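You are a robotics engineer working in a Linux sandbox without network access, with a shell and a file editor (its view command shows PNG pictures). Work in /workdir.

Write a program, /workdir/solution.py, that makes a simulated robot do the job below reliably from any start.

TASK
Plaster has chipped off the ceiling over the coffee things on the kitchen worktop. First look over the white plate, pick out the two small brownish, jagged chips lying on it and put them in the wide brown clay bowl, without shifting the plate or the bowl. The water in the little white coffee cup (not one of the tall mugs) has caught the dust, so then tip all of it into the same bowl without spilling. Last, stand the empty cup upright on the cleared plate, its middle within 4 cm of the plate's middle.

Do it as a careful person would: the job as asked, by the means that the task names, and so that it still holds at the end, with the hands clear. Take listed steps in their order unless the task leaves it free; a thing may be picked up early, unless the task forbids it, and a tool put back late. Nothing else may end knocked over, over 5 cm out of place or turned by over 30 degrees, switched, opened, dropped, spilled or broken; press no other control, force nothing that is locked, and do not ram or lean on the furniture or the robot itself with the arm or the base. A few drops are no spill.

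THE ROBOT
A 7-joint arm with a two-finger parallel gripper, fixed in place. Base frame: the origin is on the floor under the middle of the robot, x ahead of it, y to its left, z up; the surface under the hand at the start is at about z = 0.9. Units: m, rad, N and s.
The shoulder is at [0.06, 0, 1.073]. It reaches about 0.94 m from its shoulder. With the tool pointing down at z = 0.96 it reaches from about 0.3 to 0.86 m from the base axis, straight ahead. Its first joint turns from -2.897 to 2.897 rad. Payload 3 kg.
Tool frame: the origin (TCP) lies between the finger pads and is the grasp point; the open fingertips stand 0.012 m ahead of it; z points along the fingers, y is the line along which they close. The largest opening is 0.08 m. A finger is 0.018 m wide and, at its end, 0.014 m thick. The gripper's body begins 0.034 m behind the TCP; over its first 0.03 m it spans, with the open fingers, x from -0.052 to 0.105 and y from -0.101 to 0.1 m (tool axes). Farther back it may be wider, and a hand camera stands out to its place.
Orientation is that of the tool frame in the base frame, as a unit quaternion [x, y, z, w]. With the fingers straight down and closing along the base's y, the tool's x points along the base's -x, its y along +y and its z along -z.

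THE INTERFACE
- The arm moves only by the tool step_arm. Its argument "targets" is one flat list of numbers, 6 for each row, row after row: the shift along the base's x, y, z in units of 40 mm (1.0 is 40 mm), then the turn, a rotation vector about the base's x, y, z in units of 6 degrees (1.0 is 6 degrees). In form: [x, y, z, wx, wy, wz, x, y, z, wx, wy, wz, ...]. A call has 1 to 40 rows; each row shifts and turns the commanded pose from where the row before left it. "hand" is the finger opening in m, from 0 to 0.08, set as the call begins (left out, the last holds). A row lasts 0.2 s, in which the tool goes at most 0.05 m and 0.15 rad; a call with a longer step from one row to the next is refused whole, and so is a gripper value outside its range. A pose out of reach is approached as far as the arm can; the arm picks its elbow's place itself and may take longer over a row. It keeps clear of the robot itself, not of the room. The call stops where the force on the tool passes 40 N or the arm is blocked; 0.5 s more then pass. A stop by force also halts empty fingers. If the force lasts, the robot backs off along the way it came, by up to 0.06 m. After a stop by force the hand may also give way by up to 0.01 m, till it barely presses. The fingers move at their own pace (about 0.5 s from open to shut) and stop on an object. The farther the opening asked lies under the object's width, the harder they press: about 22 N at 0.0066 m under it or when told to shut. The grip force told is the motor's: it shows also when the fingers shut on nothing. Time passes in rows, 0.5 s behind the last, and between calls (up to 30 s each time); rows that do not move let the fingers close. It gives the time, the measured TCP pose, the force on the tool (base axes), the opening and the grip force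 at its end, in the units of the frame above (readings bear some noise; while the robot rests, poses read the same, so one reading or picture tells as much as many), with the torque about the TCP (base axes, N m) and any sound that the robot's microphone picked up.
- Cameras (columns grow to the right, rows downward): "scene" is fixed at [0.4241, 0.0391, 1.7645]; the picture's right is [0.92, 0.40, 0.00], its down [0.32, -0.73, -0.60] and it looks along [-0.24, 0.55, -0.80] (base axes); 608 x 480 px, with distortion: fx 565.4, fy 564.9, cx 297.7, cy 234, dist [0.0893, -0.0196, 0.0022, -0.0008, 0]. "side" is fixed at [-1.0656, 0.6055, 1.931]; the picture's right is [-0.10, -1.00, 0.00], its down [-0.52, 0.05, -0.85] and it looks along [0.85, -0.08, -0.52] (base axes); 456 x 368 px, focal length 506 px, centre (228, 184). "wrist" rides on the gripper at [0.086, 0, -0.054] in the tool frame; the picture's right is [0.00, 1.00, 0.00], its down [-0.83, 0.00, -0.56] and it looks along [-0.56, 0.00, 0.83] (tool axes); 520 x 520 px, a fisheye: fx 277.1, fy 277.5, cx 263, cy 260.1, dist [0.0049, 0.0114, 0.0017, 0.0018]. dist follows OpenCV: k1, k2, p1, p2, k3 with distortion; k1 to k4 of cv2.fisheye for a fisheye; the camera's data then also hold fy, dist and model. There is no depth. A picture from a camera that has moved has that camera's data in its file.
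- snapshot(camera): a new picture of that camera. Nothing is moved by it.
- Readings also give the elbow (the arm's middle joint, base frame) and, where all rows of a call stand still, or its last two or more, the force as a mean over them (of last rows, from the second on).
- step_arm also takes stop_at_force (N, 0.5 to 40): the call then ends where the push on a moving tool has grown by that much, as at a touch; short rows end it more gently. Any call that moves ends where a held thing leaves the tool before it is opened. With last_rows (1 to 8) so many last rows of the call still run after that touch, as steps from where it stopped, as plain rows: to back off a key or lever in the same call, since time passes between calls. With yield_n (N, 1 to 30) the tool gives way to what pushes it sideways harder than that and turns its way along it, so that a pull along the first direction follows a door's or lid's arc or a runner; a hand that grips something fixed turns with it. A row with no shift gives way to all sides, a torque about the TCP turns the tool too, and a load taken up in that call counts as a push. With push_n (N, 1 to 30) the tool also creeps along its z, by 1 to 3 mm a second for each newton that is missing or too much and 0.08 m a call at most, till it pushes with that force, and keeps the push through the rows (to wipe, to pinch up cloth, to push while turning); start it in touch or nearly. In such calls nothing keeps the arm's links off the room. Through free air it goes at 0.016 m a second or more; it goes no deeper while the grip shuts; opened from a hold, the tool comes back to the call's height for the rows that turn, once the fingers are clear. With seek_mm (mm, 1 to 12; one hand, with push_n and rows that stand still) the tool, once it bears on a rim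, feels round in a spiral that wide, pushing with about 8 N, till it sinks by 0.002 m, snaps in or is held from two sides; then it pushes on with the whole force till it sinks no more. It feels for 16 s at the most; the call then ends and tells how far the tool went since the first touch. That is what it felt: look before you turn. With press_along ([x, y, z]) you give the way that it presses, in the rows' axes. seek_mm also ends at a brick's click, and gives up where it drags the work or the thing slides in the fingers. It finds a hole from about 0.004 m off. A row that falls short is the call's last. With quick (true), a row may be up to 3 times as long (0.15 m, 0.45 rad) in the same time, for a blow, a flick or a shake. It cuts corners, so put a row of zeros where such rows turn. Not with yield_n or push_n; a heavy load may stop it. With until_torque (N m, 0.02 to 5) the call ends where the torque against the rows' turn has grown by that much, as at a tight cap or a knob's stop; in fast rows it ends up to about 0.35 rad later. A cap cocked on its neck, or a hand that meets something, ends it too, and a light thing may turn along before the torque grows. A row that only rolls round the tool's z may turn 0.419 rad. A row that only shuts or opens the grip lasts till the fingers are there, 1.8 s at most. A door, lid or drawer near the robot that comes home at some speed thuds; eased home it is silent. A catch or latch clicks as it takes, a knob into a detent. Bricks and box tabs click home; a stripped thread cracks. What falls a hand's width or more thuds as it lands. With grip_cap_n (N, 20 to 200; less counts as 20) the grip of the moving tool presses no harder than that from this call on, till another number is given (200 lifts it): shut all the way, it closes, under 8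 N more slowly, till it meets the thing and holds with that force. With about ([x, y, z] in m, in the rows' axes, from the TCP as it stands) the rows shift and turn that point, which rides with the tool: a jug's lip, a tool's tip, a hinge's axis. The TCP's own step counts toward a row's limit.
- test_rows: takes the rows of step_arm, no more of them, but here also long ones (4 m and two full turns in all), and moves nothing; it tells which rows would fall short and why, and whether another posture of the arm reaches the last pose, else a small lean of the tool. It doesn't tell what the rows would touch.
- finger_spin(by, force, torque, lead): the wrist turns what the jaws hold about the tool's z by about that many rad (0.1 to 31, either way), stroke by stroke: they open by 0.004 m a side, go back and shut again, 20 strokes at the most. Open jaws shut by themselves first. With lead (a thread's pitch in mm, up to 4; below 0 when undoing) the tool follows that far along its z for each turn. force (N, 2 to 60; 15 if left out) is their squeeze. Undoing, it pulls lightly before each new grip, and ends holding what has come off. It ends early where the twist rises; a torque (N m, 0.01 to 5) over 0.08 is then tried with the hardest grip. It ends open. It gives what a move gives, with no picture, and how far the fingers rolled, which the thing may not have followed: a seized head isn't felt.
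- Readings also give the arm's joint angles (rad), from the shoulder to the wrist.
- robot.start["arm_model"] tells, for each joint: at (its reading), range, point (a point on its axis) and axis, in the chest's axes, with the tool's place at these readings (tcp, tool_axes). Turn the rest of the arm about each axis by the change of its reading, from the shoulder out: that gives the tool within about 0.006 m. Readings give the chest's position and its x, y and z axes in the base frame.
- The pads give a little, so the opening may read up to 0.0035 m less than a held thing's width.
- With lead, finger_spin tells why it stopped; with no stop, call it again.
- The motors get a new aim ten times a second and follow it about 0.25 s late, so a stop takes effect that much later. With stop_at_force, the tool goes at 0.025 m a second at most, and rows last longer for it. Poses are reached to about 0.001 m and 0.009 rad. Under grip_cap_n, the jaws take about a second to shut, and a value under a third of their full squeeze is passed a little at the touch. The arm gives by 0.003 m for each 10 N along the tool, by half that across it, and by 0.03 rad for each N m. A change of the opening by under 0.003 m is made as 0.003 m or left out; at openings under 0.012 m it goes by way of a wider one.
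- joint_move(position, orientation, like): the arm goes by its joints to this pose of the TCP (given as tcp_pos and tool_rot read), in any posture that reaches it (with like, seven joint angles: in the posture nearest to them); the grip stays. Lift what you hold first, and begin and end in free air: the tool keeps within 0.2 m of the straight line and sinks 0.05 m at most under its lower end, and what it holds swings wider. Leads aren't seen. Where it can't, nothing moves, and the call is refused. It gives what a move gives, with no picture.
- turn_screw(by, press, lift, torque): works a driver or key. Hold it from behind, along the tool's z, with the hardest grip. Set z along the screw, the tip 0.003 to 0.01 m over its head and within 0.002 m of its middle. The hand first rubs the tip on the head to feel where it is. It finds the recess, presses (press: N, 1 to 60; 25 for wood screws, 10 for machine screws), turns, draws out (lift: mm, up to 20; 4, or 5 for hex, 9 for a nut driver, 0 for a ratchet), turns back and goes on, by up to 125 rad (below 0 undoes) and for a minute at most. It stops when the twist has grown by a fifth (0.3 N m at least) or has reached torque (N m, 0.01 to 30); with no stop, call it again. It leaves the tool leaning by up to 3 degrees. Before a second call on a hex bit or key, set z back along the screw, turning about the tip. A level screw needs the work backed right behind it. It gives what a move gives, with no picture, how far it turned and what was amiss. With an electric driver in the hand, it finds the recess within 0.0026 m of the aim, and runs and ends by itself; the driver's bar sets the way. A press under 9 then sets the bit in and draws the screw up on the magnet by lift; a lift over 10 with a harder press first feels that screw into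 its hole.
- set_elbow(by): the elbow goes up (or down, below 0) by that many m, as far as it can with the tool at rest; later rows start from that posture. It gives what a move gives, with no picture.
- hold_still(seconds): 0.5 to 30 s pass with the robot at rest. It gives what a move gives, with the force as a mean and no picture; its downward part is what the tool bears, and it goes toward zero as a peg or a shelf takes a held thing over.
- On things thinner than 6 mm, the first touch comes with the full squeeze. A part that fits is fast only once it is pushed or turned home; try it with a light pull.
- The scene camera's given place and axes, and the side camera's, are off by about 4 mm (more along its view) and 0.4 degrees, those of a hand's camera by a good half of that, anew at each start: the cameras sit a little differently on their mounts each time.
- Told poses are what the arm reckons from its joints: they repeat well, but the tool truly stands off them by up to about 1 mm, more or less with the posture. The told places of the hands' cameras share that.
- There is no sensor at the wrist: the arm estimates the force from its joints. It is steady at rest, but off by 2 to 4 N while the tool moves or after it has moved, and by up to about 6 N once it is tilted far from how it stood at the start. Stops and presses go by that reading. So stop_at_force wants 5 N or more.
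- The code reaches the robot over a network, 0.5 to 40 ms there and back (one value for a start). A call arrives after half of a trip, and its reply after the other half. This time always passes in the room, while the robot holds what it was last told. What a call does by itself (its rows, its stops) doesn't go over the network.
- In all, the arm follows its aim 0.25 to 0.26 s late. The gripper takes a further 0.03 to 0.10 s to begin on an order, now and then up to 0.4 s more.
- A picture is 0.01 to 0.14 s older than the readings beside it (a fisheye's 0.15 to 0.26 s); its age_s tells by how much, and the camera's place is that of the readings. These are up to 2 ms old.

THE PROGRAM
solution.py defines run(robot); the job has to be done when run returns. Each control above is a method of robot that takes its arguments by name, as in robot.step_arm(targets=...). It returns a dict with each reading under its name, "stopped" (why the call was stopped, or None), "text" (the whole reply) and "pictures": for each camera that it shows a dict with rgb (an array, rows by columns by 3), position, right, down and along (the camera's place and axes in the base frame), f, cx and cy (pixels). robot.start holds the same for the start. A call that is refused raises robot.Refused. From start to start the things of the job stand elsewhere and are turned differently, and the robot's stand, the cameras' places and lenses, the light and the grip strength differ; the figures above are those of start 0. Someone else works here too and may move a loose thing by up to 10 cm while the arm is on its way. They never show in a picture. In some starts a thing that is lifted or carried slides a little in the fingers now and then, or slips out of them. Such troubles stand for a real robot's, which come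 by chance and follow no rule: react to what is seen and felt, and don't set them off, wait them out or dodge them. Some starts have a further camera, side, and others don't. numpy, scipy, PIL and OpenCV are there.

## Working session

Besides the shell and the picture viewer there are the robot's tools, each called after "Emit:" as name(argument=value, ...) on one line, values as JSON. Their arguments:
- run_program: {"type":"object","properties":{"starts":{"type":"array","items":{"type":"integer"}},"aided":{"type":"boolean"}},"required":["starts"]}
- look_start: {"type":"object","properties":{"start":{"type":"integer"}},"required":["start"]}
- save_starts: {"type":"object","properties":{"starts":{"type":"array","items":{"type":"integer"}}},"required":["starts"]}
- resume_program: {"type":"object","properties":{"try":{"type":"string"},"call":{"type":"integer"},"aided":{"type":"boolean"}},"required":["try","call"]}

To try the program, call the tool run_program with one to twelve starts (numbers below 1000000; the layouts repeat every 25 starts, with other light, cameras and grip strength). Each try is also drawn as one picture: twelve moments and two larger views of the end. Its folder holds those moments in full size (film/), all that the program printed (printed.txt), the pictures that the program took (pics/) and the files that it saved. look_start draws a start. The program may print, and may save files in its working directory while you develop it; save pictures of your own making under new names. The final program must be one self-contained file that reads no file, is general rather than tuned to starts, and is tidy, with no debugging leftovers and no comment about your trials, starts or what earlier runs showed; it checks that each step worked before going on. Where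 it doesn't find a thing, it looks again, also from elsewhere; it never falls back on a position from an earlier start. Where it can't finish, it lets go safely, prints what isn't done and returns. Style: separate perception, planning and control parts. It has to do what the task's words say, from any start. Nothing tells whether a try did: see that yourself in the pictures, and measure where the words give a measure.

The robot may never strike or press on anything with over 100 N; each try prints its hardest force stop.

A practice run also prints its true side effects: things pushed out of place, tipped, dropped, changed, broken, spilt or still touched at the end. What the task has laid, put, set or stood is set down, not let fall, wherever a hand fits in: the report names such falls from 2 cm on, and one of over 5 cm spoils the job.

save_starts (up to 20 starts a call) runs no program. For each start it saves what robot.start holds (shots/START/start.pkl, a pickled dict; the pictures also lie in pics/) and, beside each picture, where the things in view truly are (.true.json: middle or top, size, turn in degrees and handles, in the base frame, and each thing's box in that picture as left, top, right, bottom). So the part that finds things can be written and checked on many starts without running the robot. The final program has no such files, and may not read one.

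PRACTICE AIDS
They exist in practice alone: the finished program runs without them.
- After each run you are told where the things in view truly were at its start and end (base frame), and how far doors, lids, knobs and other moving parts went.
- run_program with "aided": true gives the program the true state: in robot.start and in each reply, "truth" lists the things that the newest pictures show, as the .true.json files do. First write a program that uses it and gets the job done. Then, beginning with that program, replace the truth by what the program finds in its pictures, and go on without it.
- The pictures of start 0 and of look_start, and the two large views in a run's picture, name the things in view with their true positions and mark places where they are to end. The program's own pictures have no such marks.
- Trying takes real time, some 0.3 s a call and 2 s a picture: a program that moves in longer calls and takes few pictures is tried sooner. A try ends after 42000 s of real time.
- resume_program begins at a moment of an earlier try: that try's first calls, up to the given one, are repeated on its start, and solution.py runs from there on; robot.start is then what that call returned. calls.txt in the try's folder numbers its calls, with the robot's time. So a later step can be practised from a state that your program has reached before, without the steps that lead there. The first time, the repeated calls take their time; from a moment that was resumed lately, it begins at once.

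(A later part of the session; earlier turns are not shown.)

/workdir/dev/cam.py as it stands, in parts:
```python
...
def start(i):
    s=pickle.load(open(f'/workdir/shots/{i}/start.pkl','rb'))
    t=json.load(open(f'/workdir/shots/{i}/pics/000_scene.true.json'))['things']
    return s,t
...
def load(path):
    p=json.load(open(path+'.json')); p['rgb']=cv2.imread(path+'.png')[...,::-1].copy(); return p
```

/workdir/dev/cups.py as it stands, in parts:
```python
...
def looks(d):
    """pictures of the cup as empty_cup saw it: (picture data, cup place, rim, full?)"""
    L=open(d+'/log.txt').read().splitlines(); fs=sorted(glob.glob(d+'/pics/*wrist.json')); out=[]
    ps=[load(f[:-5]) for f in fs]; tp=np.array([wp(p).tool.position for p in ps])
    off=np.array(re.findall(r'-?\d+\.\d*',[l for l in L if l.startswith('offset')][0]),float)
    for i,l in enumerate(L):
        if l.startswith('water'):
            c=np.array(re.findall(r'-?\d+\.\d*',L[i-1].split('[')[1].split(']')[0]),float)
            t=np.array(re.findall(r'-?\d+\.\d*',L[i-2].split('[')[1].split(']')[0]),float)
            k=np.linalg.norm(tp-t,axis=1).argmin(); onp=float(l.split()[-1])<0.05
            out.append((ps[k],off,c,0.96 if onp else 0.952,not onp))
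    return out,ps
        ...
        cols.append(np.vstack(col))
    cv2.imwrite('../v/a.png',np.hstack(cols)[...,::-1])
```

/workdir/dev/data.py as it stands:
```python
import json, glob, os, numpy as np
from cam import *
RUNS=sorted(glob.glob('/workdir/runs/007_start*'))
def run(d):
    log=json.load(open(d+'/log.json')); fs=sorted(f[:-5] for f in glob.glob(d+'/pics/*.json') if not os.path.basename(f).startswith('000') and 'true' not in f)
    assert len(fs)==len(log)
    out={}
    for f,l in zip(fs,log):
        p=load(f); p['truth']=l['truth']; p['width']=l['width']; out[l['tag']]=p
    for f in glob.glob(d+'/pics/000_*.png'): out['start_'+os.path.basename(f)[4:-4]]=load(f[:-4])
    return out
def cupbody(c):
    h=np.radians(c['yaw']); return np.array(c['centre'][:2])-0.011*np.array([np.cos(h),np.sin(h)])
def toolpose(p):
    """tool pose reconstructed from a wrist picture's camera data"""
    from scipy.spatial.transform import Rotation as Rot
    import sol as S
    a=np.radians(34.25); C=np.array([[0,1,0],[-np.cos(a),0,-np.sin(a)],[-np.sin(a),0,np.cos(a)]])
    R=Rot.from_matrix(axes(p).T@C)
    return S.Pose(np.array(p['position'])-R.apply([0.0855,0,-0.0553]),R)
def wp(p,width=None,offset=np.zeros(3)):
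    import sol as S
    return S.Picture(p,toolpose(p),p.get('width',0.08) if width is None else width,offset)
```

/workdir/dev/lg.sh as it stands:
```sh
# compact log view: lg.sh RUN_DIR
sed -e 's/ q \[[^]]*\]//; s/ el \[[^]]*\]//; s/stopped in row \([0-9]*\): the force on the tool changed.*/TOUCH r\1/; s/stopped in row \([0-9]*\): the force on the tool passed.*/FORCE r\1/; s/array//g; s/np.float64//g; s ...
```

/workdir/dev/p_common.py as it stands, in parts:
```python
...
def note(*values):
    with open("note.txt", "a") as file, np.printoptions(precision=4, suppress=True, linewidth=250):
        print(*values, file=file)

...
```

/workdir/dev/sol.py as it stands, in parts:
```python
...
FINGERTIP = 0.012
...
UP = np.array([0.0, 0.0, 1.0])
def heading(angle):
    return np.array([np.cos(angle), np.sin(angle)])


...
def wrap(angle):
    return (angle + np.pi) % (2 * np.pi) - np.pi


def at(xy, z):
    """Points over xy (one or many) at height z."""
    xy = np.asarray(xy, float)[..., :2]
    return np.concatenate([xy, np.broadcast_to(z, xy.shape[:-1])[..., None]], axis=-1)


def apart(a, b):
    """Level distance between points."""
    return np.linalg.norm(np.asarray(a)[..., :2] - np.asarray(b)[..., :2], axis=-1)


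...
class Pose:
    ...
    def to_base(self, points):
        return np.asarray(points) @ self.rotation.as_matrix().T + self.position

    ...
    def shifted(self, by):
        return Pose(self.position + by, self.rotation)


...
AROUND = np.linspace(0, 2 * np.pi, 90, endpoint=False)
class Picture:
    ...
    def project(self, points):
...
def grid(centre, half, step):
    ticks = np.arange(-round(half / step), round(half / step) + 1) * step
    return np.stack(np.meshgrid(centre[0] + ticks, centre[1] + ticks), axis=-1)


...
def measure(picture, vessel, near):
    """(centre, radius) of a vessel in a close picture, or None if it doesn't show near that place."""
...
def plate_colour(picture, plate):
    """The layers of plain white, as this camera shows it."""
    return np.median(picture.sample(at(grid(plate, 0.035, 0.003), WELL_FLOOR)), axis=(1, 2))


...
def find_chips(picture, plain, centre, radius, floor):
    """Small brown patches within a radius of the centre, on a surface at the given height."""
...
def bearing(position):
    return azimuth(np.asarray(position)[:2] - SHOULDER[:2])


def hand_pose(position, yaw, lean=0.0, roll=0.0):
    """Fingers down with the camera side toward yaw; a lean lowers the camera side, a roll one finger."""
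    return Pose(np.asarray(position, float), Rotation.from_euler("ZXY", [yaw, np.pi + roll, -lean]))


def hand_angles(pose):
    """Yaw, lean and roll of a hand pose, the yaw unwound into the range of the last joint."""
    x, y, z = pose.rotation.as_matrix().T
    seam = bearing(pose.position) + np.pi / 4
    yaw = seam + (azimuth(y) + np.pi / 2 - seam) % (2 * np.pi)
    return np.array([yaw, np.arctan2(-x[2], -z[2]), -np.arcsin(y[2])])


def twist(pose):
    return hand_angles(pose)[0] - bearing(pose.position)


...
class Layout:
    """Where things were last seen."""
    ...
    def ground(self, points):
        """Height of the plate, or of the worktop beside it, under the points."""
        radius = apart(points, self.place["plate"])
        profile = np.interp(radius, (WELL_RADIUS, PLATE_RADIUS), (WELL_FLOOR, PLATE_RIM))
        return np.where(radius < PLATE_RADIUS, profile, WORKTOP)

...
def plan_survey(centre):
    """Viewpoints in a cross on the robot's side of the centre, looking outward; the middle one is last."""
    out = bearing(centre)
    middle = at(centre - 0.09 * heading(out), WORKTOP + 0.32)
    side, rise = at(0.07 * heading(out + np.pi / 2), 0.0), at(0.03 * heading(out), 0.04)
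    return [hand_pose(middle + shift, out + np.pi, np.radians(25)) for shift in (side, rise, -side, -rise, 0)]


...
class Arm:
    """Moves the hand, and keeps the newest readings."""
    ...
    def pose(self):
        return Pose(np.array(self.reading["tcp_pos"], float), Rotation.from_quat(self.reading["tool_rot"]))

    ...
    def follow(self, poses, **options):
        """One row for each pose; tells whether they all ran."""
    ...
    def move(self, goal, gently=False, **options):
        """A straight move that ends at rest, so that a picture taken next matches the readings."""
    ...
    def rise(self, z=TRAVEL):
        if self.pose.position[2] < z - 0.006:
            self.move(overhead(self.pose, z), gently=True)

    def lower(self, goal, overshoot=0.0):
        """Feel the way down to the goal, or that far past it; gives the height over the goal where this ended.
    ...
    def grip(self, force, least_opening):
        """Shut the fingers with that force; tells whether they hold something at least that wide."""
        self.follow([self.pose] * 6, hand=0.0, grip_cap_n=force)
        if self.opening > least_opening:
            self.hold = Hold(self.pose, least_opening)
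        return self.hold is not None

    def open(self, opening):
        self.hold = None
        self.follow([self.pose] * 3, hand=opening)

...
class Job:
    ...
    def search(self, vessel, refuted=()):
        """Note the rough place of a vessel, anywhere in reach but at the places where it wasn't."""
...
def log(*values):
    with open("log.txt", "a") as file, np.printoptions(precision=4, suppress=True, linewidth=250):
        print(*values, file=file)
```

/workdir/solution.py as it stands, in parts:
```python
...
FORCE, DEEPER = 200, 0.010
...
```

Emit:
resume_program(try="018_start407", call=70, aided=true)

```text
start 407: the program ran to its end; ended at 157 s after 7 calls; force stops 0; side effects: cup is still touched; picture: runs/022_start407/film.png
truly, at the start (base frame, m): plaster flake middle [0.179, 0.511, 0.91], turned 0.0 degrees; clay bowl middle [0.429, 0.469, 0.931], turned 81.0 degrees; plaster flake middle [0.24, 0.55, 0.91], turned 1.0 degrees; coffee cup middle [0.042, 0.416, 0.926], turned 18.0 degrees; side plate middle [0.21, 0.53, 0.908], turned 0.0 degrees
truly, at the end (base frame, m): plaster flake middle [0.424, 0.471, 0.908], turned -11.0 degrees; clay bowl middle [0.429, 0.469, 0.931], turned 81.0 degrees; plaster flake middle [0.44, 0.487, 0.909], turned -6.0 degrees; coffee cup middle [0.042, 0.416, 1.027], turned 17.0 degrees; side plate middle [0.21, 0.53, 0.908], turned 0.0 degrees; programme dial middle [0.04, 0.412, 0.763], turned to 0.0 degrees (shut 0.0, open 300.0); cleaning cloth middle [-0.14, 0.579, 0.905], its own corners [[-0.184, 0.525, 0.903], [-0.179, 0.523, 0.905], [-0.177, 0.524, 0.906], [-0.182, 0.527, 0.909]], 27% lying open; spin speed dial middle [-0.06, 0.412, 0.755], turned to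 60.0 degrees (shut 0.0, open 120.0); cream pot middle [0.025, 0.815, 0.933], turned 0.0 degrees
truly, parts that move: programme dial turns from 0 (shut) to 300 (open) degrees: 0 at the start, 0 to 0 on the way, 0 at the end; spin speed dial turns from 0 (shut) to 120 (open) degrees: 60 at the start, 60 to 60 on the way, 60 at the end; soap drawer slides from 0 (shut) to 160 (open) mm: 0 at the start, 0 to 0 on the way, 0 at the end; oven timer dial turns from 0 (shut) to 270 (open) degrees: -0 at the start, -0 to -0 on the way, -0 at the end
200 0.01 grip t126.8 z0.929 w0.0560 g27.9 ; rise t129.1 z1.030 w0.0560 g28.1 ; far t136.3 z1.029 w0.0560 g27.8 ; back t143.2 z1.029 w0.0560 g27.8 ; far t150.2 z1.030 w0.0559 g27.2 ; back t157.1 z1.030 w0.0559 g27.7
```

```bash
cd /workdir; head -3 runs/021_start404/log.txt | cut -c1-330; grep -B1 -A8 '^low check' runs/018_start404/log.txt | grep -o 'q \[[^]]*\]' | head -3; cat runs/021_start404/calls.txt | tail -9 | tr '\n' ';'; sed -n '66,71p' runs/018_start407/calls.txt | tr '\n' ';'
cat > dev/p8.py <<'E'

def run(robot):
    arm = Arm(robot); out = []
    st = lambda tag: out.append(f"{tag} t{arm.reading['time']:.1f} z{arm.pose.position[2]:.3f} w{arm.opening:.4f} g{arm.reading['gripper_force']} {(arm.reading['stopped'] or '')[:22]}")
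    top = arm.pose
    arm.follow([top.shifted(-UP * d) for d in np.linspace(0, 0.04 + DEEPER, 17)[1:]], stop_at_force=5); st('down')
    arm.grip(FORCE, 0.05); st('grip')
    try:
        arm.rise(); st('rise')
        here = arm.pose; yaw, lean, _ = hand_angles(here); sign = 1 if twist(here) < 3.5 else -1
        far = hand_pose(here.position + [0.186, 0.038, 0], yaw + sign * 2.2, lean)
        arm.move(far, gently=True); st('far')
        arm.move(here, gently=True); st('back')
    except Slipped:
        st('SLIP')
    print(FORCE, DEEPER, '; '.join(out))
E
(cat dev/sol.py; echo "FORCE, DEEPER = 30, 0.010"; cat dev/p8.py) > solution.py
```

```text
  rows 5 [0.0834, 0.4659, 0.9388] err [0.  0.4 9.7] F [1.0, -9.1, 20.7] w 0.06 27.8 q [1.068, -0.04, 0.497, 2.503, -0.312, 0.67, 1.693] el [0.054, 0.0708, 1.3919] 
  rows 6 [0.0835, 0.4668, 0.9386] err [ 0.1  0.9 -0.2] F [1.2, -4.7, 17.7] w 0.06 34.4 q [1.068, -0.04, 0.497, 2.505, -0.321, 0.661, 1.702] el [0.054, 0.0708, 1.3919] 
  rows 9 [0.083, 0.466, 1.0209] err [-0.5 -0.8 -9.1] F [1.1, -1.4, -3.4] w 0.06 34.5 q [1.089, -0.215, 0.485, 2.436, -0.147, 0.873, 1.541] el [0.0279, 0.0221, 1.397] 
q [1.07, -0.044, 0.496, 2.503, -0.307, 0.674, 1.688]
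q [1.07, -0.042, 0.496, 2.503, -0.307, 0.675, 1.688]
q [1.093, -0.218, 0.482, 2.435, -0.141, 0.88, 1.534]
62 100.6 s step_arm;63 102.1 s step_arm;64 103.8 s step_arm;65 106.2 s step_arm;66 107.3 s step_arm;67 114.5 s step_arm;68 121.6 s step_arm;69 128.6 s step_arm;70 135.5 s step_arm;66 118.1 s step_arm;67 118.1 s snapshot;68 119.5 s step_arm;69 119.5 s snapshot;70 123.3 s step_arm;71 125.2 s step_arm;
```

Emit:
resume_program(try="018_start407", call=69, aided=true)

```text
start 407: the program ran to its end; ended at 142 s after 5 calls; force stops 0; side effects: cup is still touched; picture: runs/023_start407/film.png
truly, at the start (base frame, m): plaster flake middle [0.179, 0.511, 0.91], turned 0.0 degrees; clay bowl middle [0.429, 0.469, 0.931], turned 81.0 degrees; plaster flake middle [0.24, 0.55, 0.91], turned 1.0 degrees; coffee cup middle [0.042, 0.416, 0.926], turned 18.0 degrees; side plate middle [0.21, 0.53, 0.908], turned 0.0 degrees
truly, at the end (base frame, m): clay bowl middle [0.429, 0.469, 0.931], turned 81.0 degrees; plaster flake middle [0.44, 0.487, 0.909], turned -6.0 degrees; coffee cup middle [0.039, 0.414, 1.009], turned 14.0 degrees; side plate middle [0.21, 0.53, 0.908], turned 0.0 degrees; programme dial middle [0.04, 0.412, 0.763], turned to 0.0 degrees (shut 0.0, open 300.0); cleaning cloth middle [-0.14, 0.579, 0.905], its own corners [[-0.184, 0.525, 0.903], [-0.179, 0.523, 0.905], [-0.177, 0.524, 0.906], [-0.182, 0.527, 0.909]], 27% lying open; spin speed dial middle [-0.06, 0.412, 0.755], turned to 60.0 degrees (shut 0.0, open 120.0); cream pot middle [0.025, 0.815, 0.933], turned 0.0 degrees
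truly, parts that move: programme dial turns from 0 (shut) to 300 (open) degrees: 0 at the start, 0 to 0 on the way, 0 at the end; spin speed dial turns from 0 (shut) to 120 (open) degrees: 60 at the start, 60 to 60 on the way, 60 at the end; oven timer dial turns from 0 (shut) to 270 (open) degrees: -0 at the start, -0 to -0 on the way, -0 at the end; soap drawer slides from 0 (shut) to 160 (open) mm: 0 at the start, 0 to 0 on the way, 0 at the end
30 0.01 down t123.3 z0.930 w0.0800 g0.1 ; grip t125.2 z0.930 w0.0562 g28.2 ; rise t127.6 z1.030 w0.0562 g28.0 ; far t134.7 z1.030 w0.0587 g28.4 ; back t141.9 z1.029 w0.0587 g28.2
```

```bash
cd /workdir; (cat dev/sol.py; echo "FORCE, DEEPER = 30, 0.012"; cat dev/p8.py) > solution.py; sed -n '58,62p' runs/018_start404/calls.txt | tr '\n' ';'; sh dev/lg.sh runs/018_start412 | grep -A8 '^release' | cut -c1-150; python3 - <<'E'
import glob,cv2,numpy as np,json
fs=sorted(glob.glob('runs/018_start412/pics/*wrist.png')); ims=[]
for f in fs[7:19]:
    im=cv2.imread(f)[100:460,80:440].copy(); cv2.putText(im,f[-13:-10],(5,20),0,0.6,(0,255,255),2); ims.append(im)
cv2.imwrite('v/a.png',np.vstack([np.hstack(ims[k:k+4]) for k in (0,4,8)]))
E
```

```text
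58 93.0 s snapshot;59 94.4 s step_arm;60 94.5 s snapshot;61 98.2 s step_arm;62 100.6 s step_arm;release [0.4562 0.6196 0.931 ] [197.4052  -0.      -0.    ]
  rows 12 [0.4556, 0.6191, 0.991] err [-0.6 -0.5 -0. ] F [0.3, -0.1, -1.3] w 0.0062 20.6 
measure bowl 0.36 [0.4552 0.6184] 0.0971 0.71
  rows 20 [0.4567, 0.62, 0.931] err [0.5 0.4 0. ] F [-0.1, 1.3, -0.3] w 0.0062 20.9 
  rows 3 [0.4567, 0.62, 0.9309] err [ 0.   0.  -0.1] F [-0.1, 1.3, -0.2] w 0.0301 0.1 
  rows 9 [0.4562, 0.6203, 1.0301] err [-0.5  0.3  0.1] F [-0.4, 0.6, -0.7] w 0.0301 0.1 
  rows 3 [0.4697, 0.6224, 1.0296] err [ 0.2 -0.5 -0.4] F [-1.3, 0.6, -0.5] w 0.0301 0.1 
measure bowl 0.47 [0.4563 0.6189] 0.0979 0.82
  rows 11 [0.2389, 0.5399, 1.0307] err [ 0.7 -0.2  0.7] F [0.6, 2.5, 0.5] w 0.0301 0.0 
--
release [0.4623 0.6009 0.931 ] [196.1989   0.      -0.    ]
  rows 10 [0.4619, 0.6007, 0.9908] err [-0.4 -0.2 -0.2] F [0.0, 0.2, -3.1] w 0.0077 20.5 
measure bowl 0.33 [0.4558 0.6184] 0.0972 0.66
  rows 20 [0.4633, 0.6011, 0.9311] err [1.  0.2 0.1] F [0.4, 0.0, -0.9] w 0.0077 20.9 
  rows 3 [0.4633, 0.6012, 0.9311] err [0.  0.1 0. ] F [0.4, -0.1, -0.8] w 0.0297 0.0 
  rows 9 [0.463, 0.6009, 1.0298] err [-0.3 -0.3 -0.2] F [-0.9, 0.3, -1.0] w 0.0297 0.1 
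  rows 3 [0.4699, 0.6227, 1.0303] err [-0.2 -0.1  0.3] F [0.1, 0.9, -1.4] w 0.0297 0.0 
measure bowl 0.48 [0.4562 0.6189] 0.0977 0.82
  rows 11 [0.2384, 0.5399, 1.0298] err [ 0.3 -0.3 -0.2] F [0.9, 1.3, -2.2] w 0.0297 0.0 
```

Emit:
resume_program(try="018_start404", call=60, aided=true)

```text
start 404: the program ran to its end; ended at 117 s after 5 calls; force stops 0; side effects: cup is still touched; picture: runs/024_start404/film.png
truly, at the start (base frame, m): plaster flake middle [0.229, 0.461, 0.91], turned 0.0 degrees; clay bowl middle [0.486, 0.443, 0.931], turned -83.0 degrees; plaster flake middle [0.29, 0.5, 0.91], turned 1.0 degrees; coffee cup middle [0.077, 0.473, 0.926], turned 135.0 degrees; side plate middle [0.26, 0.48, 0.908], turned 0.0 degrees
truly, at the end (base frame, m): plaster flake middle [0.483, 0.447, 0.908], turned -2.0 degrees; clay bowl middle [0.486, 0.443, 0.931], turned -83.0 degrees; plaster flake middle [0.456, 0.43, 0.908], turned 54.0 degrees; coffee cup middle [0.077, 0.471, 1.02], turned 136.0 degrees; side plate middle [0.26, 0.48, 0.908], turned 0.0 degrees; cleaning cloth middle [-0.09, 0.529, 0.905], its own corners [[-0.134, 0.475, 0.903], [-0.129, 0.473, 0.905], [-0.127, 0.474, 0.906], [-0.132, 0.477, 0.909]], 27% lying open; cream pot middle [0.075, 0.765, 0.933], turned 0.0 degrees; mug middle [0.225, 0.831, 0.947], turned 80.0 degrees; mug middle [0.119, 0.853, 0.947], turned 170.0 degrees; mug middle [0.396, 0.758, 0.947], turned 10.0 degrees; cinnamon jar middle [0.06, 0.885, 0.944], turned 0.0 degrees
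truly, parts that move: oven timer dial turns from 0 (shut) to 270 (open) degrees: -0 at the start, -0 to -0 on the way, -0 at the end
30 0.012 down t98.2 z0.927 w0.0799 g0.1 ; grip t100.5 z0.927 w0.0574 g28.1 ; rise t103.1 z1.031 w0.0595 g34.8 ; far t110.2 z1.031 w0.0595 g35.0 ; back t117.2 z1.030 w0.0595 g34.6
```

View /workdir/v/a.png

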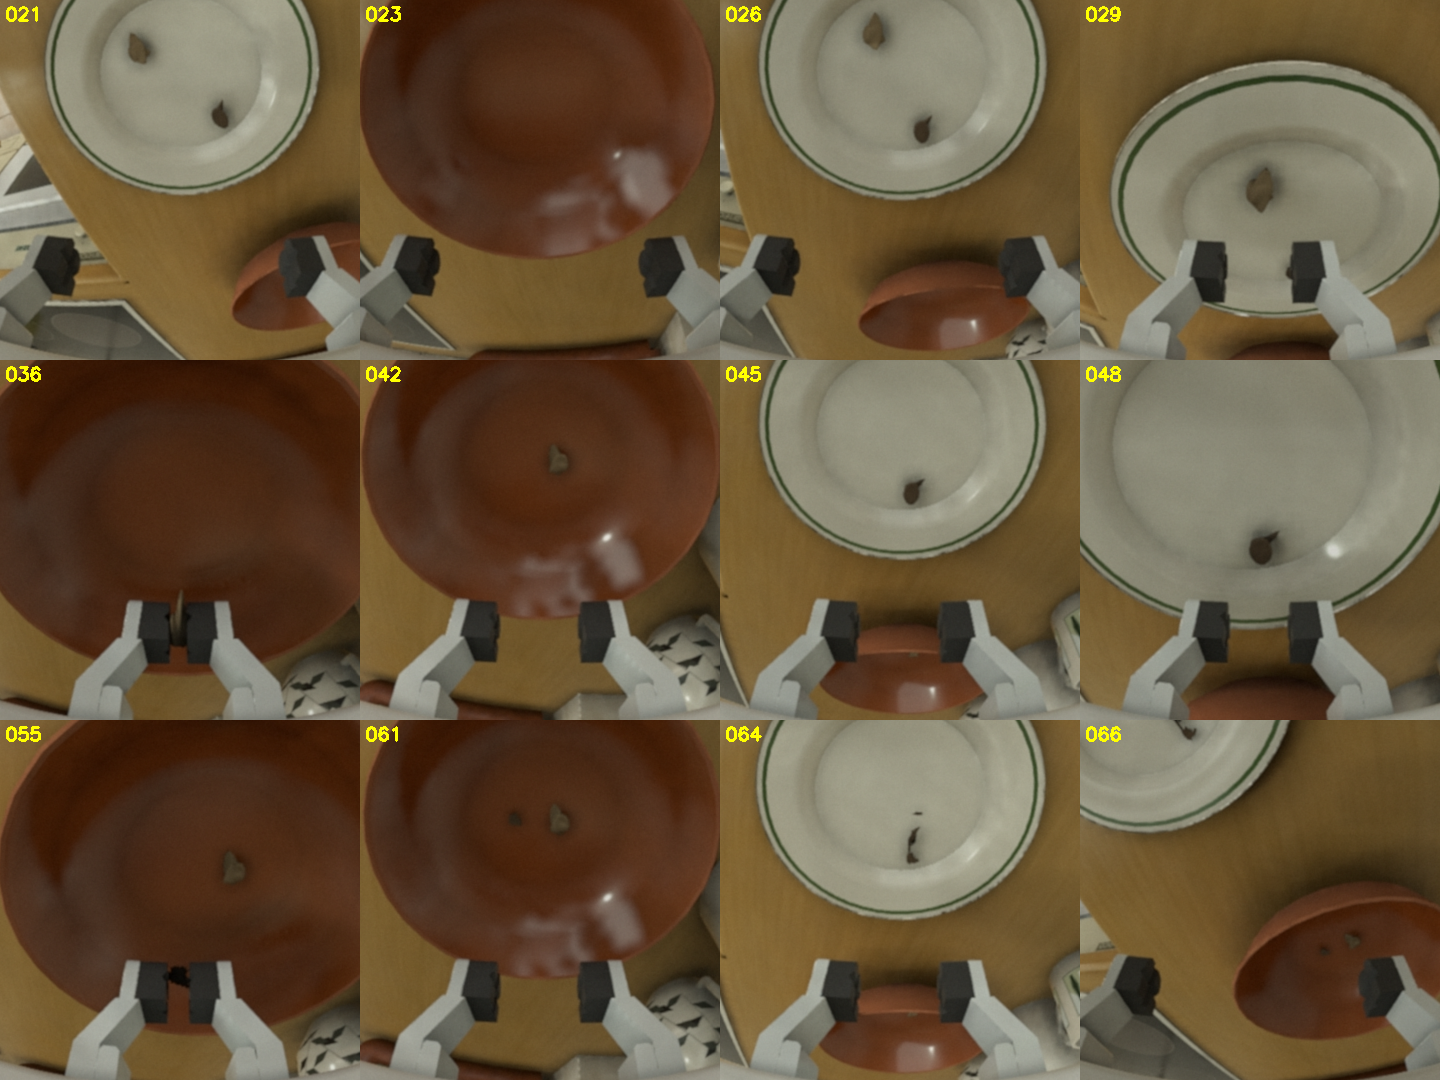

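```bash
cd /workdir
cd dev; cat > t9.py <<'E'
import sol as S, glob, sys, re
from cam import *
from data import wp
S.log=lambda *a:None
tiles=[]
for s in (401,408,410,412):
    d=f'../runs/018_start{s}'; L=open(d+'/log.txt').read().replace('array','').splitlines()
    off=np.array(re.findall(r'-?\d+\.\d*',[l for l in L if l.startswith('offset')][0]),float)
    p=load(sorted(glob.glob(d+'/pics/*wrist.json'))[9][:-5]); P=wp(p,0.08,off); c=S.measure(P,S.PLATE,P.tool.position[:2])[0]
    plain=S.plate_colour(P,c); col=[]
    for ch in sorted(S.find_chips(P,plain,c,0.09,0.908),key=lambda k:k.centre[0]):
        g=S.grid(ch.centre,0.024,0.00016); uv=P.project(S.at(g,0.9115)).astype(np.float32)
        im=cv2.remap(p['rgb'],uv,None,cv2.INTER_CUBIC); im=np.clip(im.astype(float)*1.5,0,255).astype(np.uint8)
        cv2.polylines(im,[((ch.outline-g[0,0])/0.00016).astype(np.int32)],True,(0,255,0),1); col.append(im[::-1])
    tiles.append(np.vstack(col))
cv2.imwrite('../v/a.png',np.hstack(tiles)[...,::-1])
E
python3 t9.py; cd ..; for d in runs/017_start* runs/018_start*; do sh dev/lg.sh $d | awk -v s=${d##*start} '/^chip/{split($0,a,"angles \\["); split(a[2],b," "); y=b[1]%180; match($0,/open [0-9.]+/); o=substr($0,RSTART+5,RLENGTH-5)} /^touch/{t=$2; getline; match($0,/w [0-9.]+/); w=substr($0,RSTART+2,RLENGTH-2); match($0,/F \[[^]]*\]/); f=substr($0,RSTART,RLENGTH); split(f,ff,", "); out=out sprintf(" y%d o%.0f w%.1f Fz%d|",y,o*1000,w*1000,ff[3])} END{print s,out}'; done
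```

```text
300  y16 o24 w14.8 Fz2| y41 o24 w4.9 Fz1|
305  y11 o24 w14.8 Fz0| y11 o22 w4.3 Fz5|
316  y27 o25 w14.5 Fz0| y17 o24 w10.3 Fz6|
324  y145 o22 w10.6 Fz5| y154 o24 w14.7 Fz0|
401  y17 o24 w14.7 Fz1| y17 o23 w4.2 Fz10|
402  y16 o24 w14.4 Fz0| y91 o32 w0.0 Fz6| y56 o33 w18.6 Fz0| y21 o24 w4.9 Fz2|
403  y21 o24 w14.8 Fz1| y16 o22 w11.1 Fz4|
404  y24 o24 w14.6 Fz-1| y19 o23 w4.3 Fz1|
406  y17 o24 w14.4 Fz2| y12 o22 w3.7 Fz0|
407  y16 o24 w15.0 Fz1| y16 o22 w1.9 Fz0| y32 o24 w4.6 Fz0|
408  y17 o24 w14.6 Fz1| y18 o21 w15.3 Fz0|
409  y17 o24 w14.9 Fz0| y12 o22 w4.4 Fz0|
410  y16 o24 w14.6 Fz1| y17 o22 w13.4 Fz2|
411  y17 o24 w14.7 Fz0| y18 o22 w4.2 Fz8|
412  y16 o24 w6.2 Fz0| y16 o22 w7.7 Fz0|
413  y20 o24 w14.6 Fz0| y19 o22 w7.2 Fz9|
```

View /workdir/v/a.png

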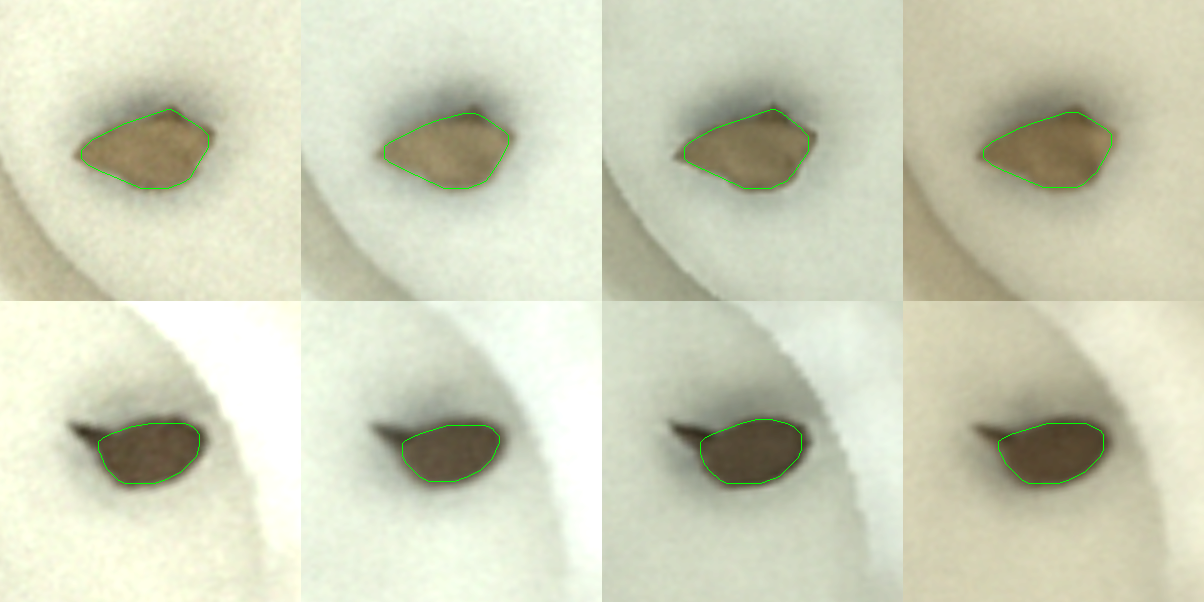

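```bash
cd /workdir; cat > dev/p9.py <<'E'

def run(robot):
    arm = Arm(robot); truth = robot.start['truth']
    plate = np.array([t for t in truth if t['name'] == 'side plate'][0]['centre'][:2])
    L = Layout(); L.place['plate'] = plate
    arm.move(plan_survey(plate)[-1]); arm.move(hand_pose(at(plate, 0.99), bearing(plate) + np.pi))
    k0 = int(round(arm.robot.start['pictures']['scene']['f'] * 10)) % 12
    PHI = [30, 60, 90, 120, 150, 45, 135, 15, 165, 75, 105, 0]; n = k0
    for trial in range(26):
        tr = robot.snapshot(camera='wrist')['truth']
        chip = [t for t in tr if t['name'] == 'plaster flake' and t['size'][1] < 0.017 and t['centre'][2] > 0.5]
        if not chip:
            note(trial, 'gone', [t for t in tr if 'flake' in t['name']]); return
        chip = chip[0]; c = np.array(chip['centre'][:2])
        phi = PHI[n % 12] if chip['tilt'] < 90 else 0; n += chip['tilt'] < 90
        a = np.radians(phi); yaw = np.radians(chip['yaw']) + a
        base = bearing(plate) + np.radians(200); yaw = base + wrap(2 * (yaw - base)) / 2
        hull = c + np.column_stack([0.0155 * np.cos(AROUND), 0.008 * np.sin(AROUND)]) @ Rotation.from_euler('z', np.radians(chip['yaw'])).as_matrix()[:2, :2].T
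        across = heading(yaw - np.pi / 2); opening = np.ptp(hull @ across) + 0.010
        tips = np.array([(x, side * (opening / 2 + y), FINGERTIP) for x, side, y in product((-0.009, 0.009), (-1, 1), (0.0, 0.012))])
        slope = np.linalg.lstsq(tips, L.ground(hand_pose(at(c, 0.0), yaw).to_base(tips)), rcond=None)[0][:2]
        pose = hand_pose(at(c, 0.0), yaw, -slope[0], -slope[1]); pose = pose.shifted(-pose.rotation.apply([0, 0, FINGERTIP]))
        pose = pose.shifted(UP * (L.ground(pose.to_base(tips)) - pose.to_base(tips)[:, 2]).max())
        arm.move(pose.shifted(0.014 * UP), hand=opening)
        h = arm.lower(pose, overshoot=0.004); out = ''
        if h < 0.0025:
            arm.follow([arm.pose] * 6, hand=0.0, grip_cap_n=20); r = arm.reading
            out = f"w{arm.opening*1000:.1f} g{r['gripper_force']} Fz{r['contact_force'][2]} {(r['stopped'] or '')[16:30]}"
            arm.follow([arm.pose.shifted(0.004 * k * UP) for k in (1, 2, 3)]); out += f" up w{arm.opening*1000:.1f}"
            if arm.opening > 0.002:
                back = hand_pose(at(plate + [0.02, 0.012], 0.934), bearing(plate) + np.radians(200) + a - np.pi * (phi > 90))
                arm.move(back); arm.follow([back.shifted(-UP * d) for d in (0.004, 0.008, 0.011, 0.012 if arm.opening > 0.012 else 0.011)])
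        note(trial, 'tilt', chip['tilt'], 'phi', phi, 'r%.0f' % (1000 * apart(c, plate)), 'h%.1f' % (h * 1000), out)
        arm.open(min(0.08, opening + 0.004)); arm.move(hand_pose(at(plate, 0.97), hand_angles(arm.pose)[0]))
E
cat dev/sol.py dev/p_common.py dev/p9.py > solution.py
```

```text
(no output)
```

Emit:
run_program(starts=[0,13,412], aided=true)

```text
start 0: the program ran to its end; ended at 341 s after 186 calls; force stops 0; side effects: none; picture: runs/025_start0/film.png
truly, at the start (base frame, m): plaster flake middle [0.179, 0.511, 0.91], turned 0.0 degrees; clay bowl middle [0.481, 0.532, 0.931], turned 97.0 degrees; plaster flake middle [0.24, 0.55, 0.91], turned 1.0 degrees; coffee cup middle [0.254, 0.681, 0.926], turned 84.0 degrees; side plate middle [0.21, 0.53, 0.908], turned 0.0 degrees; cleaning cloth middle [-0.14, 0.579, 0.905], its own corners [[-0.184, 0.525, 0.903], [-0.179, 0.523, 0.905], [-0.177, 0.524, 0.906], [-0.182, 0.527, 0.909]], 27% lying open
truly, at the end (base frame, m): plaster flake middle [0.2, 0.518, 0.91], turned -5.0 degrees; clay bowl middle [0.481, 0.532, 0.931], turned 97.0 degrees; plaster flake middle [0.287, 0.534, 0.91], turned -78.0 degrees; coffee cup middle [0.254, 0.681, 0.926], turned 84.0 degrees; side plate middle [0.234, 0.536, 0.908], turned -3.0 degrees; programme dial middle [0.04, 0.412, 0.763], turned to 0.0 degrees (shut 0.0, open 300.0); mug middle [0.346, 0.808, 0.947], turned 10.0 degrees; cream pot middle [0.025, 0.815, 0.933], turned 0.0 degrees; mug middle [0.175, 0.881, 0.947], turned 80.0 degrees; cleaning cloth middle [-0.14, 0.579, 0.905], its own corners [[-0.184, 0.525, 0.903], [-0.179, 0.523, 0.905], [-0.177, 0.524, 0.906], [-0.182, 0.527, 0.909]], 27% lying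 open; spin speed dial middle [-0.06, 0.412, 0.755], turned to 60.0 degrees (shut 0.0, open 120.0); mug middle [0.275, 0.899, 0.947], turned -20.0 degrees; storage crock middle [0.455, 0.83, 0.985], turned 0.0 degrees; mug middle [0.069, 0.903, 0.947], turned 170.0 degrees; oven timer dial middle [0.456, 0.28, 0.785], turned to -0.0 degrees (shut 0.0, open 270.0); crock lid middle [0.455, 0.83, 1.086], turned 0.0 degrees
truly, parts that move: programme dial turns from 0 (shut) to 300 (open) degrees: 0 at the start, 0 to 0 on the way, 0 at the end; spin speed dial turns from 0 (shut) to 120 (open) degrees: 60 at the start, 60 to 60 on the way, 60 at the end; oven timer dial turns from 0 (shut) to 270 (open) degrees: -0 at the start, -0 to -0 on the way, -0 at the end

start 13: the program ran to its end; ended at 391 s after 234 calls; force stops 0; side effects: none; picture: runs/025_start13/film.png
truly, at the start (base frame, m): plaster flake middle [0.179, 0.461, 0.91], turned 0.0 degrees; clay bowl middle [0.485, 0.503, 0.931], turned 161.0 degrees; plaster flake middle [0.24, 0.5, 0.91], turned 1.0 degrees; coffee cup middle [0.031, 0.585, 0.926], turned -155.0 degrees; side plate middle [0.21, 0.48, 0.908], turned 0.0 degrees
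truly, at the end (base frame, m): plaster flake middle [0.182, 0.464, 0.91], turned -2.0 degrees; clay bowl middle [0.485, 0.503, 0.931], turned 161.0 degrees; plaster flake middle [0.332, 0.376, 0.903], turned -171.0 degrees; coffee cup middle [0.031, 0.585, 0.926], turned -155.0 degrees; side plate middle [0.214, 0.486, 0.908], turned 0.0 degrees; mug middle [0.346, 0.758, 0.947], turned 10.0 degrees; cream pot middle [0.025, 0.765, 0.933], turned 0.0 degrees; mug middle [0.175, 0.831, 0.947], turned 80.0 degrees; cleaning cloth middle [-0.14, 0.529, 0.905], its own corners [[-0.184, 0.475, 0.903], [-0.179, 0.473, 0.905], [-0.177, 0.474, 0.906], [-0.182, 0.477, 0.909]], 27% lying open; mug middle [0.275, 0.849, 0.947], turned -20.0 degrees; storage crock middle [0.455, 0.78, 0.985], turned 0.0 degrees; mug middle [0.069, 0.853, 0.947], turned 170.0 degrees; oven timer dial middle [0.456, 0.23, 0.785], turned to -0.0 degrees (shut 0.0, open 270.0); crock lid middle [0.455, 0.78, 1.086], turned 0.0 degrees
truly, parts that move: oven timer dial turns from 0 (shut) to 270 (open) degrees: -0 at the start, -0 to -0 on the way, -0 at the end

start 412: the program ran to its end; ended at 55 s after 31 calls; force stops 0; side effects: flake broken; picture: runs/025_start412/film.png
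truly, at the start (base frame, m): plaster flake middle [0.179, 0.511, 0.91], turned 0.0 degrees; clay bowl middle [0.458, 0.619, 0.931], turned -104.0 degrees; plaster flake middle [0.24, 0.55, 0.91], turned 1.0 degrees; coffee cup middle [0.025, 0.545, 0.926], turned -49.0 degrees; side plate middle [0.21, 0.53, 0.908], turned 0.0 degrees
truly, at the end (base frame, m): plaster flake middle [0.182, 0.511, 0.91], turned 0.0 degrees; clay bowl middle [0.458, 0.619, 0.931], turned -104.0 degrees; plaster flake middle [13.901, 8.001, -59.997], turned -27.0 degrees; coffee cup middle [0.025, 0.545, 0.926], turned -49.0 degrees; side plate middle [0.213, 0.531, 0.908], turned 1.0 degrees; mug middle [0.346, 0.808, 0.947], turned 10.0 degrees; cream pot middle [0.025, 0.815, 0.933], turned 0.0 degrees; mug middle [0.175, 0.881, 0.947], turned 80.0 degrees; cleaning cloth middle [-0.14, 0.579, 0.905], its own corners [[-0.184, 0.525, 0.903], [-0.179, 0.523, 0.905], [-0.177, 0.524, 0.906], [-0.182, 0.527, 0.909]], 27% lying open; mug middle [0.275, 0.899, 0.947], turned -20.0 degrees; storage crock middle [0.455, 0.83, 0.985], turned 0.0 degrees; mug middle [0.069, 0.903, 0.947], turned 170.0 degrees; oven timer dial middle [0.456, 0.28, 0.785], turned to -0.0 degrees (shut 0.0, open 270.0); crock lid middle [0.455, 0.83, 1.086], turned 0.0 degrees
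truly, parts that move: oven timer dial turns from 0 (shut) to 270 (open) degrees: -0 at the start, -0 to -0 on the way, -0 at the end
```

```bash
cd /workdir; for d in runs/025_start*; do sed "s/^/${d##*start} /" $d/note.txt; done | cut -c1-110 | sort -k6,6n -k4,4n | sed 's/ tilt / T/; s/ phi / P/'
```

```text
412 4 gone [{'name': 'plaster flake', 'centre': [0.182, 0.511, 0.91], 'size': [0.031, 0.018, 0.007], 'yaw': 0.
13 0 T15 P0 r36 h0.3 w10.4 g17.4 Fz5.2  up w4.8
0 21 T16 P0 r76 h1.6 w0.0 g16.6 Fz1.6  up w0.0
0 9 T18 P0 r73 h1.1 w0.0 g16.1 Fz0.8  up w0.0
13 10 T176 P0 r24 h0.2 w13.3 g17.0 Fz0.5  up w13.3
13 11 T176 P0 r24 h0.1 w13.3 g17.4 Fz-1.6  up w13.3
13 12 T176 P0 r25 h0.1 w13.3 g19.4 Fz-0.1  up w13.3
13 13 T176 P0 r23 h0.2 w13.3 g16.7 Fz-0.9  up w13.3
13 14 T176 P0 r23 h0.1 w13.3 g15.8 Fz-1.1  up w13.3
13 15 T176 P0 r26 h0.1 w13.3 g17.2 Fz-0.5  up w13.3
13 16 T176 P0 r24 h0.0 w13.3 g17.6 Fz-1.0  up w13.3
13 17 T176 P0 r25 h0.0 w13.3 g16.9 Fz-1.3  up w13.3
13 18 T176 P0 r23 h0.3 w13.3 g19.7 Fz-1.7  up w13.3
13 19 T176 P0 r24 h0.3 w13.3 g16.5 Fz-0.3  up w13.3
13 20 T176 P0 r22 h0.3 w13.3 g16.5 Fz-0.9  up w13.3
13 21 T176 P0 r22 h0.2 w4.8 g21.6 Fz-1.2 : the held thi up w5.2
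13 3 T176 P0 r19 h0.1 w13.3 g16.8 Fz-0.9  up w13.3
13 4 T176 P0 r25 h0.3 w13.3 g16.9 Fz0.4  up w13.3
13 5 T176 P0 r24 h-0.1 w13.3 g16.8 Fz-1.3  up w13.3
13 6 T176 P0 r23 h0.0 w13.3 g17.2 Fz0.2  up w13.3
13 7 T176 P0 r26 h0.0 w13.3 g16.7 Fz-0.1  up w13.3
13 8 T176 P0 r25 h0.1 w13.3 g17.2 Fz-0.3  up w13.3
13 9 T176 P0 r23 h0.0 w13.3 g17.9 Fz-0.9  up w13.3
0 17 T17 P15 r76 h0.0 w0.0 g17.3 Fz1.2  up w0.0
0 5 T19 P15 r71 h-0.0 w0.0 g17.2 Fz2.1  up w0.0
13 1 T15 P30 r26 h0.1 w11.8 g18.3 Fz4.6  up w4.4
0 22 T16 P30 r76 h-0.4 w0.0 g17.3 Fz1.2  up w0.0
0 10 T18 P30 r73 h0.4 w0.0 g16.7 Fz1.9  up w0.0
0 3 T15 P45 r64 h0.2 w0.0 g17.6 Fz4.7  up w0.0
13 25 T15 P45 r25 h0.2 w0.0 g0.0 Fz-0.2  up w0.0
412 3 T15 P45 r54 h0.4 w0.0 g16.5 Fz4.3  up w0.0
0 15 T17 P45 r76 h-0.0 w0.0 g17.3 Fz1.5  up w0.0
13 2 T15 P60 r29 h0.2 w10.7 g19.5 Fz-0.3  up w10.7
0 23 T16 P60 r76 h-2.2 w0.0 g17.2 Fz3.0  up w0.0
0 11 T18 P60 r73 h-0.9 w0.0 g16.9 Fz1.1  up w0.0
0 19 T16 P75 r76 h-1.8 w0.0 g16.8 Fz2.1  up w0.0
0 7 T18 P75 r71 h-1.7 w0.0 g17.5 Fz3.7  up w0.0
0 0 T15 P90 r36 h1.8 w0.0 g13.2 Fz5.3  up w0.0
0 24 T15 P90 r74 h-3.4 w0.0 g17.5 Fz6.9  up w0.0
13 22 T15 P90 r32 h0.1 w30.0 g17.3 Fz0.4  up w30.0
412 0 T15 P90 r36 h1.7 w0.0 g12.9 Fz5.1  up w0.0
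0 12 T18 P90 r73 h-2.3 w0.0 g16.3 Fz3.8  up w0.0
0 20 T16 P105 r76 h-1.0 w0.0 g17.7 Fz2.0  up w0.0
0 8 T16 P105 r71 h-0.8 w0.0 g16.8 Fz3.0  up w0.0
0 1 T15 P120 r39 h1.8 w4.9 g21.7 Fz6.7  up w0.0
0 25 T15 P120 r77 h5.8 
13 23 T15 P120 r22 h0.1 w4.1 g18.3 Fz-1.3 : the held thi up w4.1
412 1 T15 P120 r38 h1.4 w6.2 g20.6 Fz5.0  up w0.0
0 13 T16 P120 r73 h-0.6 w0.0 g15.7 Fz1.5  up w0.0
0 4 T15 P135 r65 h0.2 w0.0 g17.8 Fz1.3  up w0.0
0 16 T17 P135 r76 h-1.7 w0.0 g16.7 Fz2.8  up w0.0
0 2 T15 P150 r50 h1.5 w0.0 g17.1 Fz2.6  up w0.0
13 24 T15 P150 r33 h-0.0 w9.2 g18.4 Fz8.6  up w4.4
412 2 T15 P150 r48 h1.8 w0.0 g16.5 Fz4.0  up w0.0
0 14 T16 P150 r73 h-2.4 w0.0 g16.6 Fz1.5  up w0.0
0 18 T16 P165 r76 h-0.6 w0.0 g17.1 Fz2.3  up w0.0
0 6 T18 P165 r71 h0.1 w0.0 g17.2 Fz1.0  up w0.0
```

```bash
cd /workdir
python3 - <<'E'
import glob,re
for d in sorted(glob.glob('/workdir/runs/017_start*')+glob.glob('/workdir/runs/018_start*')):
    C=[l.split() for l in open(d+'/calls.txt')]; T=[0]+[float(c[1]) for c in C]
    dur=[(int(c[0]),T[i+1]-T[i]) for i,c in enumerate(C) if c[3]=='step_arm']
    L=open(d+'/log.txt').read().splitlines(); k=-1; out=[]; prev=None
    for l in L:
        if l.startswith('  rows'):
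            k+=1; m=re.search(r' w ([\d.]+) ([\d.]+)',l); w,g=float(m[1]),float(m[2])
            if l.startswith('  rows 6') and g>5 and prev<5: out.append('#%d %.1fs w%.1f g%.0f'%(*dur[k],w*1000,g))
            prev=g
    print(d[-3:],' | '.join(out))
E
```

```text
300 #27 2.1s w14.8 g16 | #44 1.1s w4.9 g17 | #62 1.9s w60.2 g27
305 #27 2.1s w14.8 g20 | #42 2.9s w4.3 g21 | #60 2.4s w59.4 g31
316 #27 2.2s w14.5 g20 | #42 2.3s w10.3 g18 | #61 2.5s w58.1 g28
324 #28 2.1s w10.6 g17 | #44 2.2s w14.7 g18 | #62 2.4s w58.2 g30
401 #27 2.1s w14.7 g18 | #42 2.1s w4.2 g21 | #60 2.5s w60.3 g25
402 #29 2.1s w14.4 g20 | #41 3.1s w0.0 g33 | #52 2.5s w18.6 g19 | #69 2.5s w4.9 g22 | #87 2.8s w59.7 g25
403 #27 2.1s w14.8 g19 | #42 2.1s w11.1 g18 | #61 2.5s w58.8 g30
404 #29 2.2s w14.6 g20 | #44 2.4s w4.3 g21 | #62 2.4s w60.0 g28
406 #27 2.1s w14.4 g17 | #42 2.5s w3.7 g22 | #60 2.3s w59.9 g28
407 #27 1.9s w15.0 g17 | #42 2.0s w1.9 g17 | #53 2.3s w4.6 g17 | #71 1.9s w58.2 g28
408 #27 2.1s w14.6 g21 | #41 2.1s w15.3 g17 | #59 2.3s w59.8 g26
409 #27 2.1s w14.9 g17 | #42 2.6s w4.4 g22 | #60 2.5s w57.8 g24
410 #28 2.3s w14.6 g19 | #43 2.1s w13.4 g18 | #61 2.0s w58.5 g32
411 #27 2.5s w14.7 g19 | #42 2.7s w4.2 g20 | #60 1.9s w59.5 g32
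412 #27 2.0s w6.2 g21 | #42 1.9s w7.7 g21 | #83 2.0s w57.9 g20
413 #28 2.1s w14.6 g16 | #43 2.1s w7.2 g23 | #62 2.4s w57.5 g25
```

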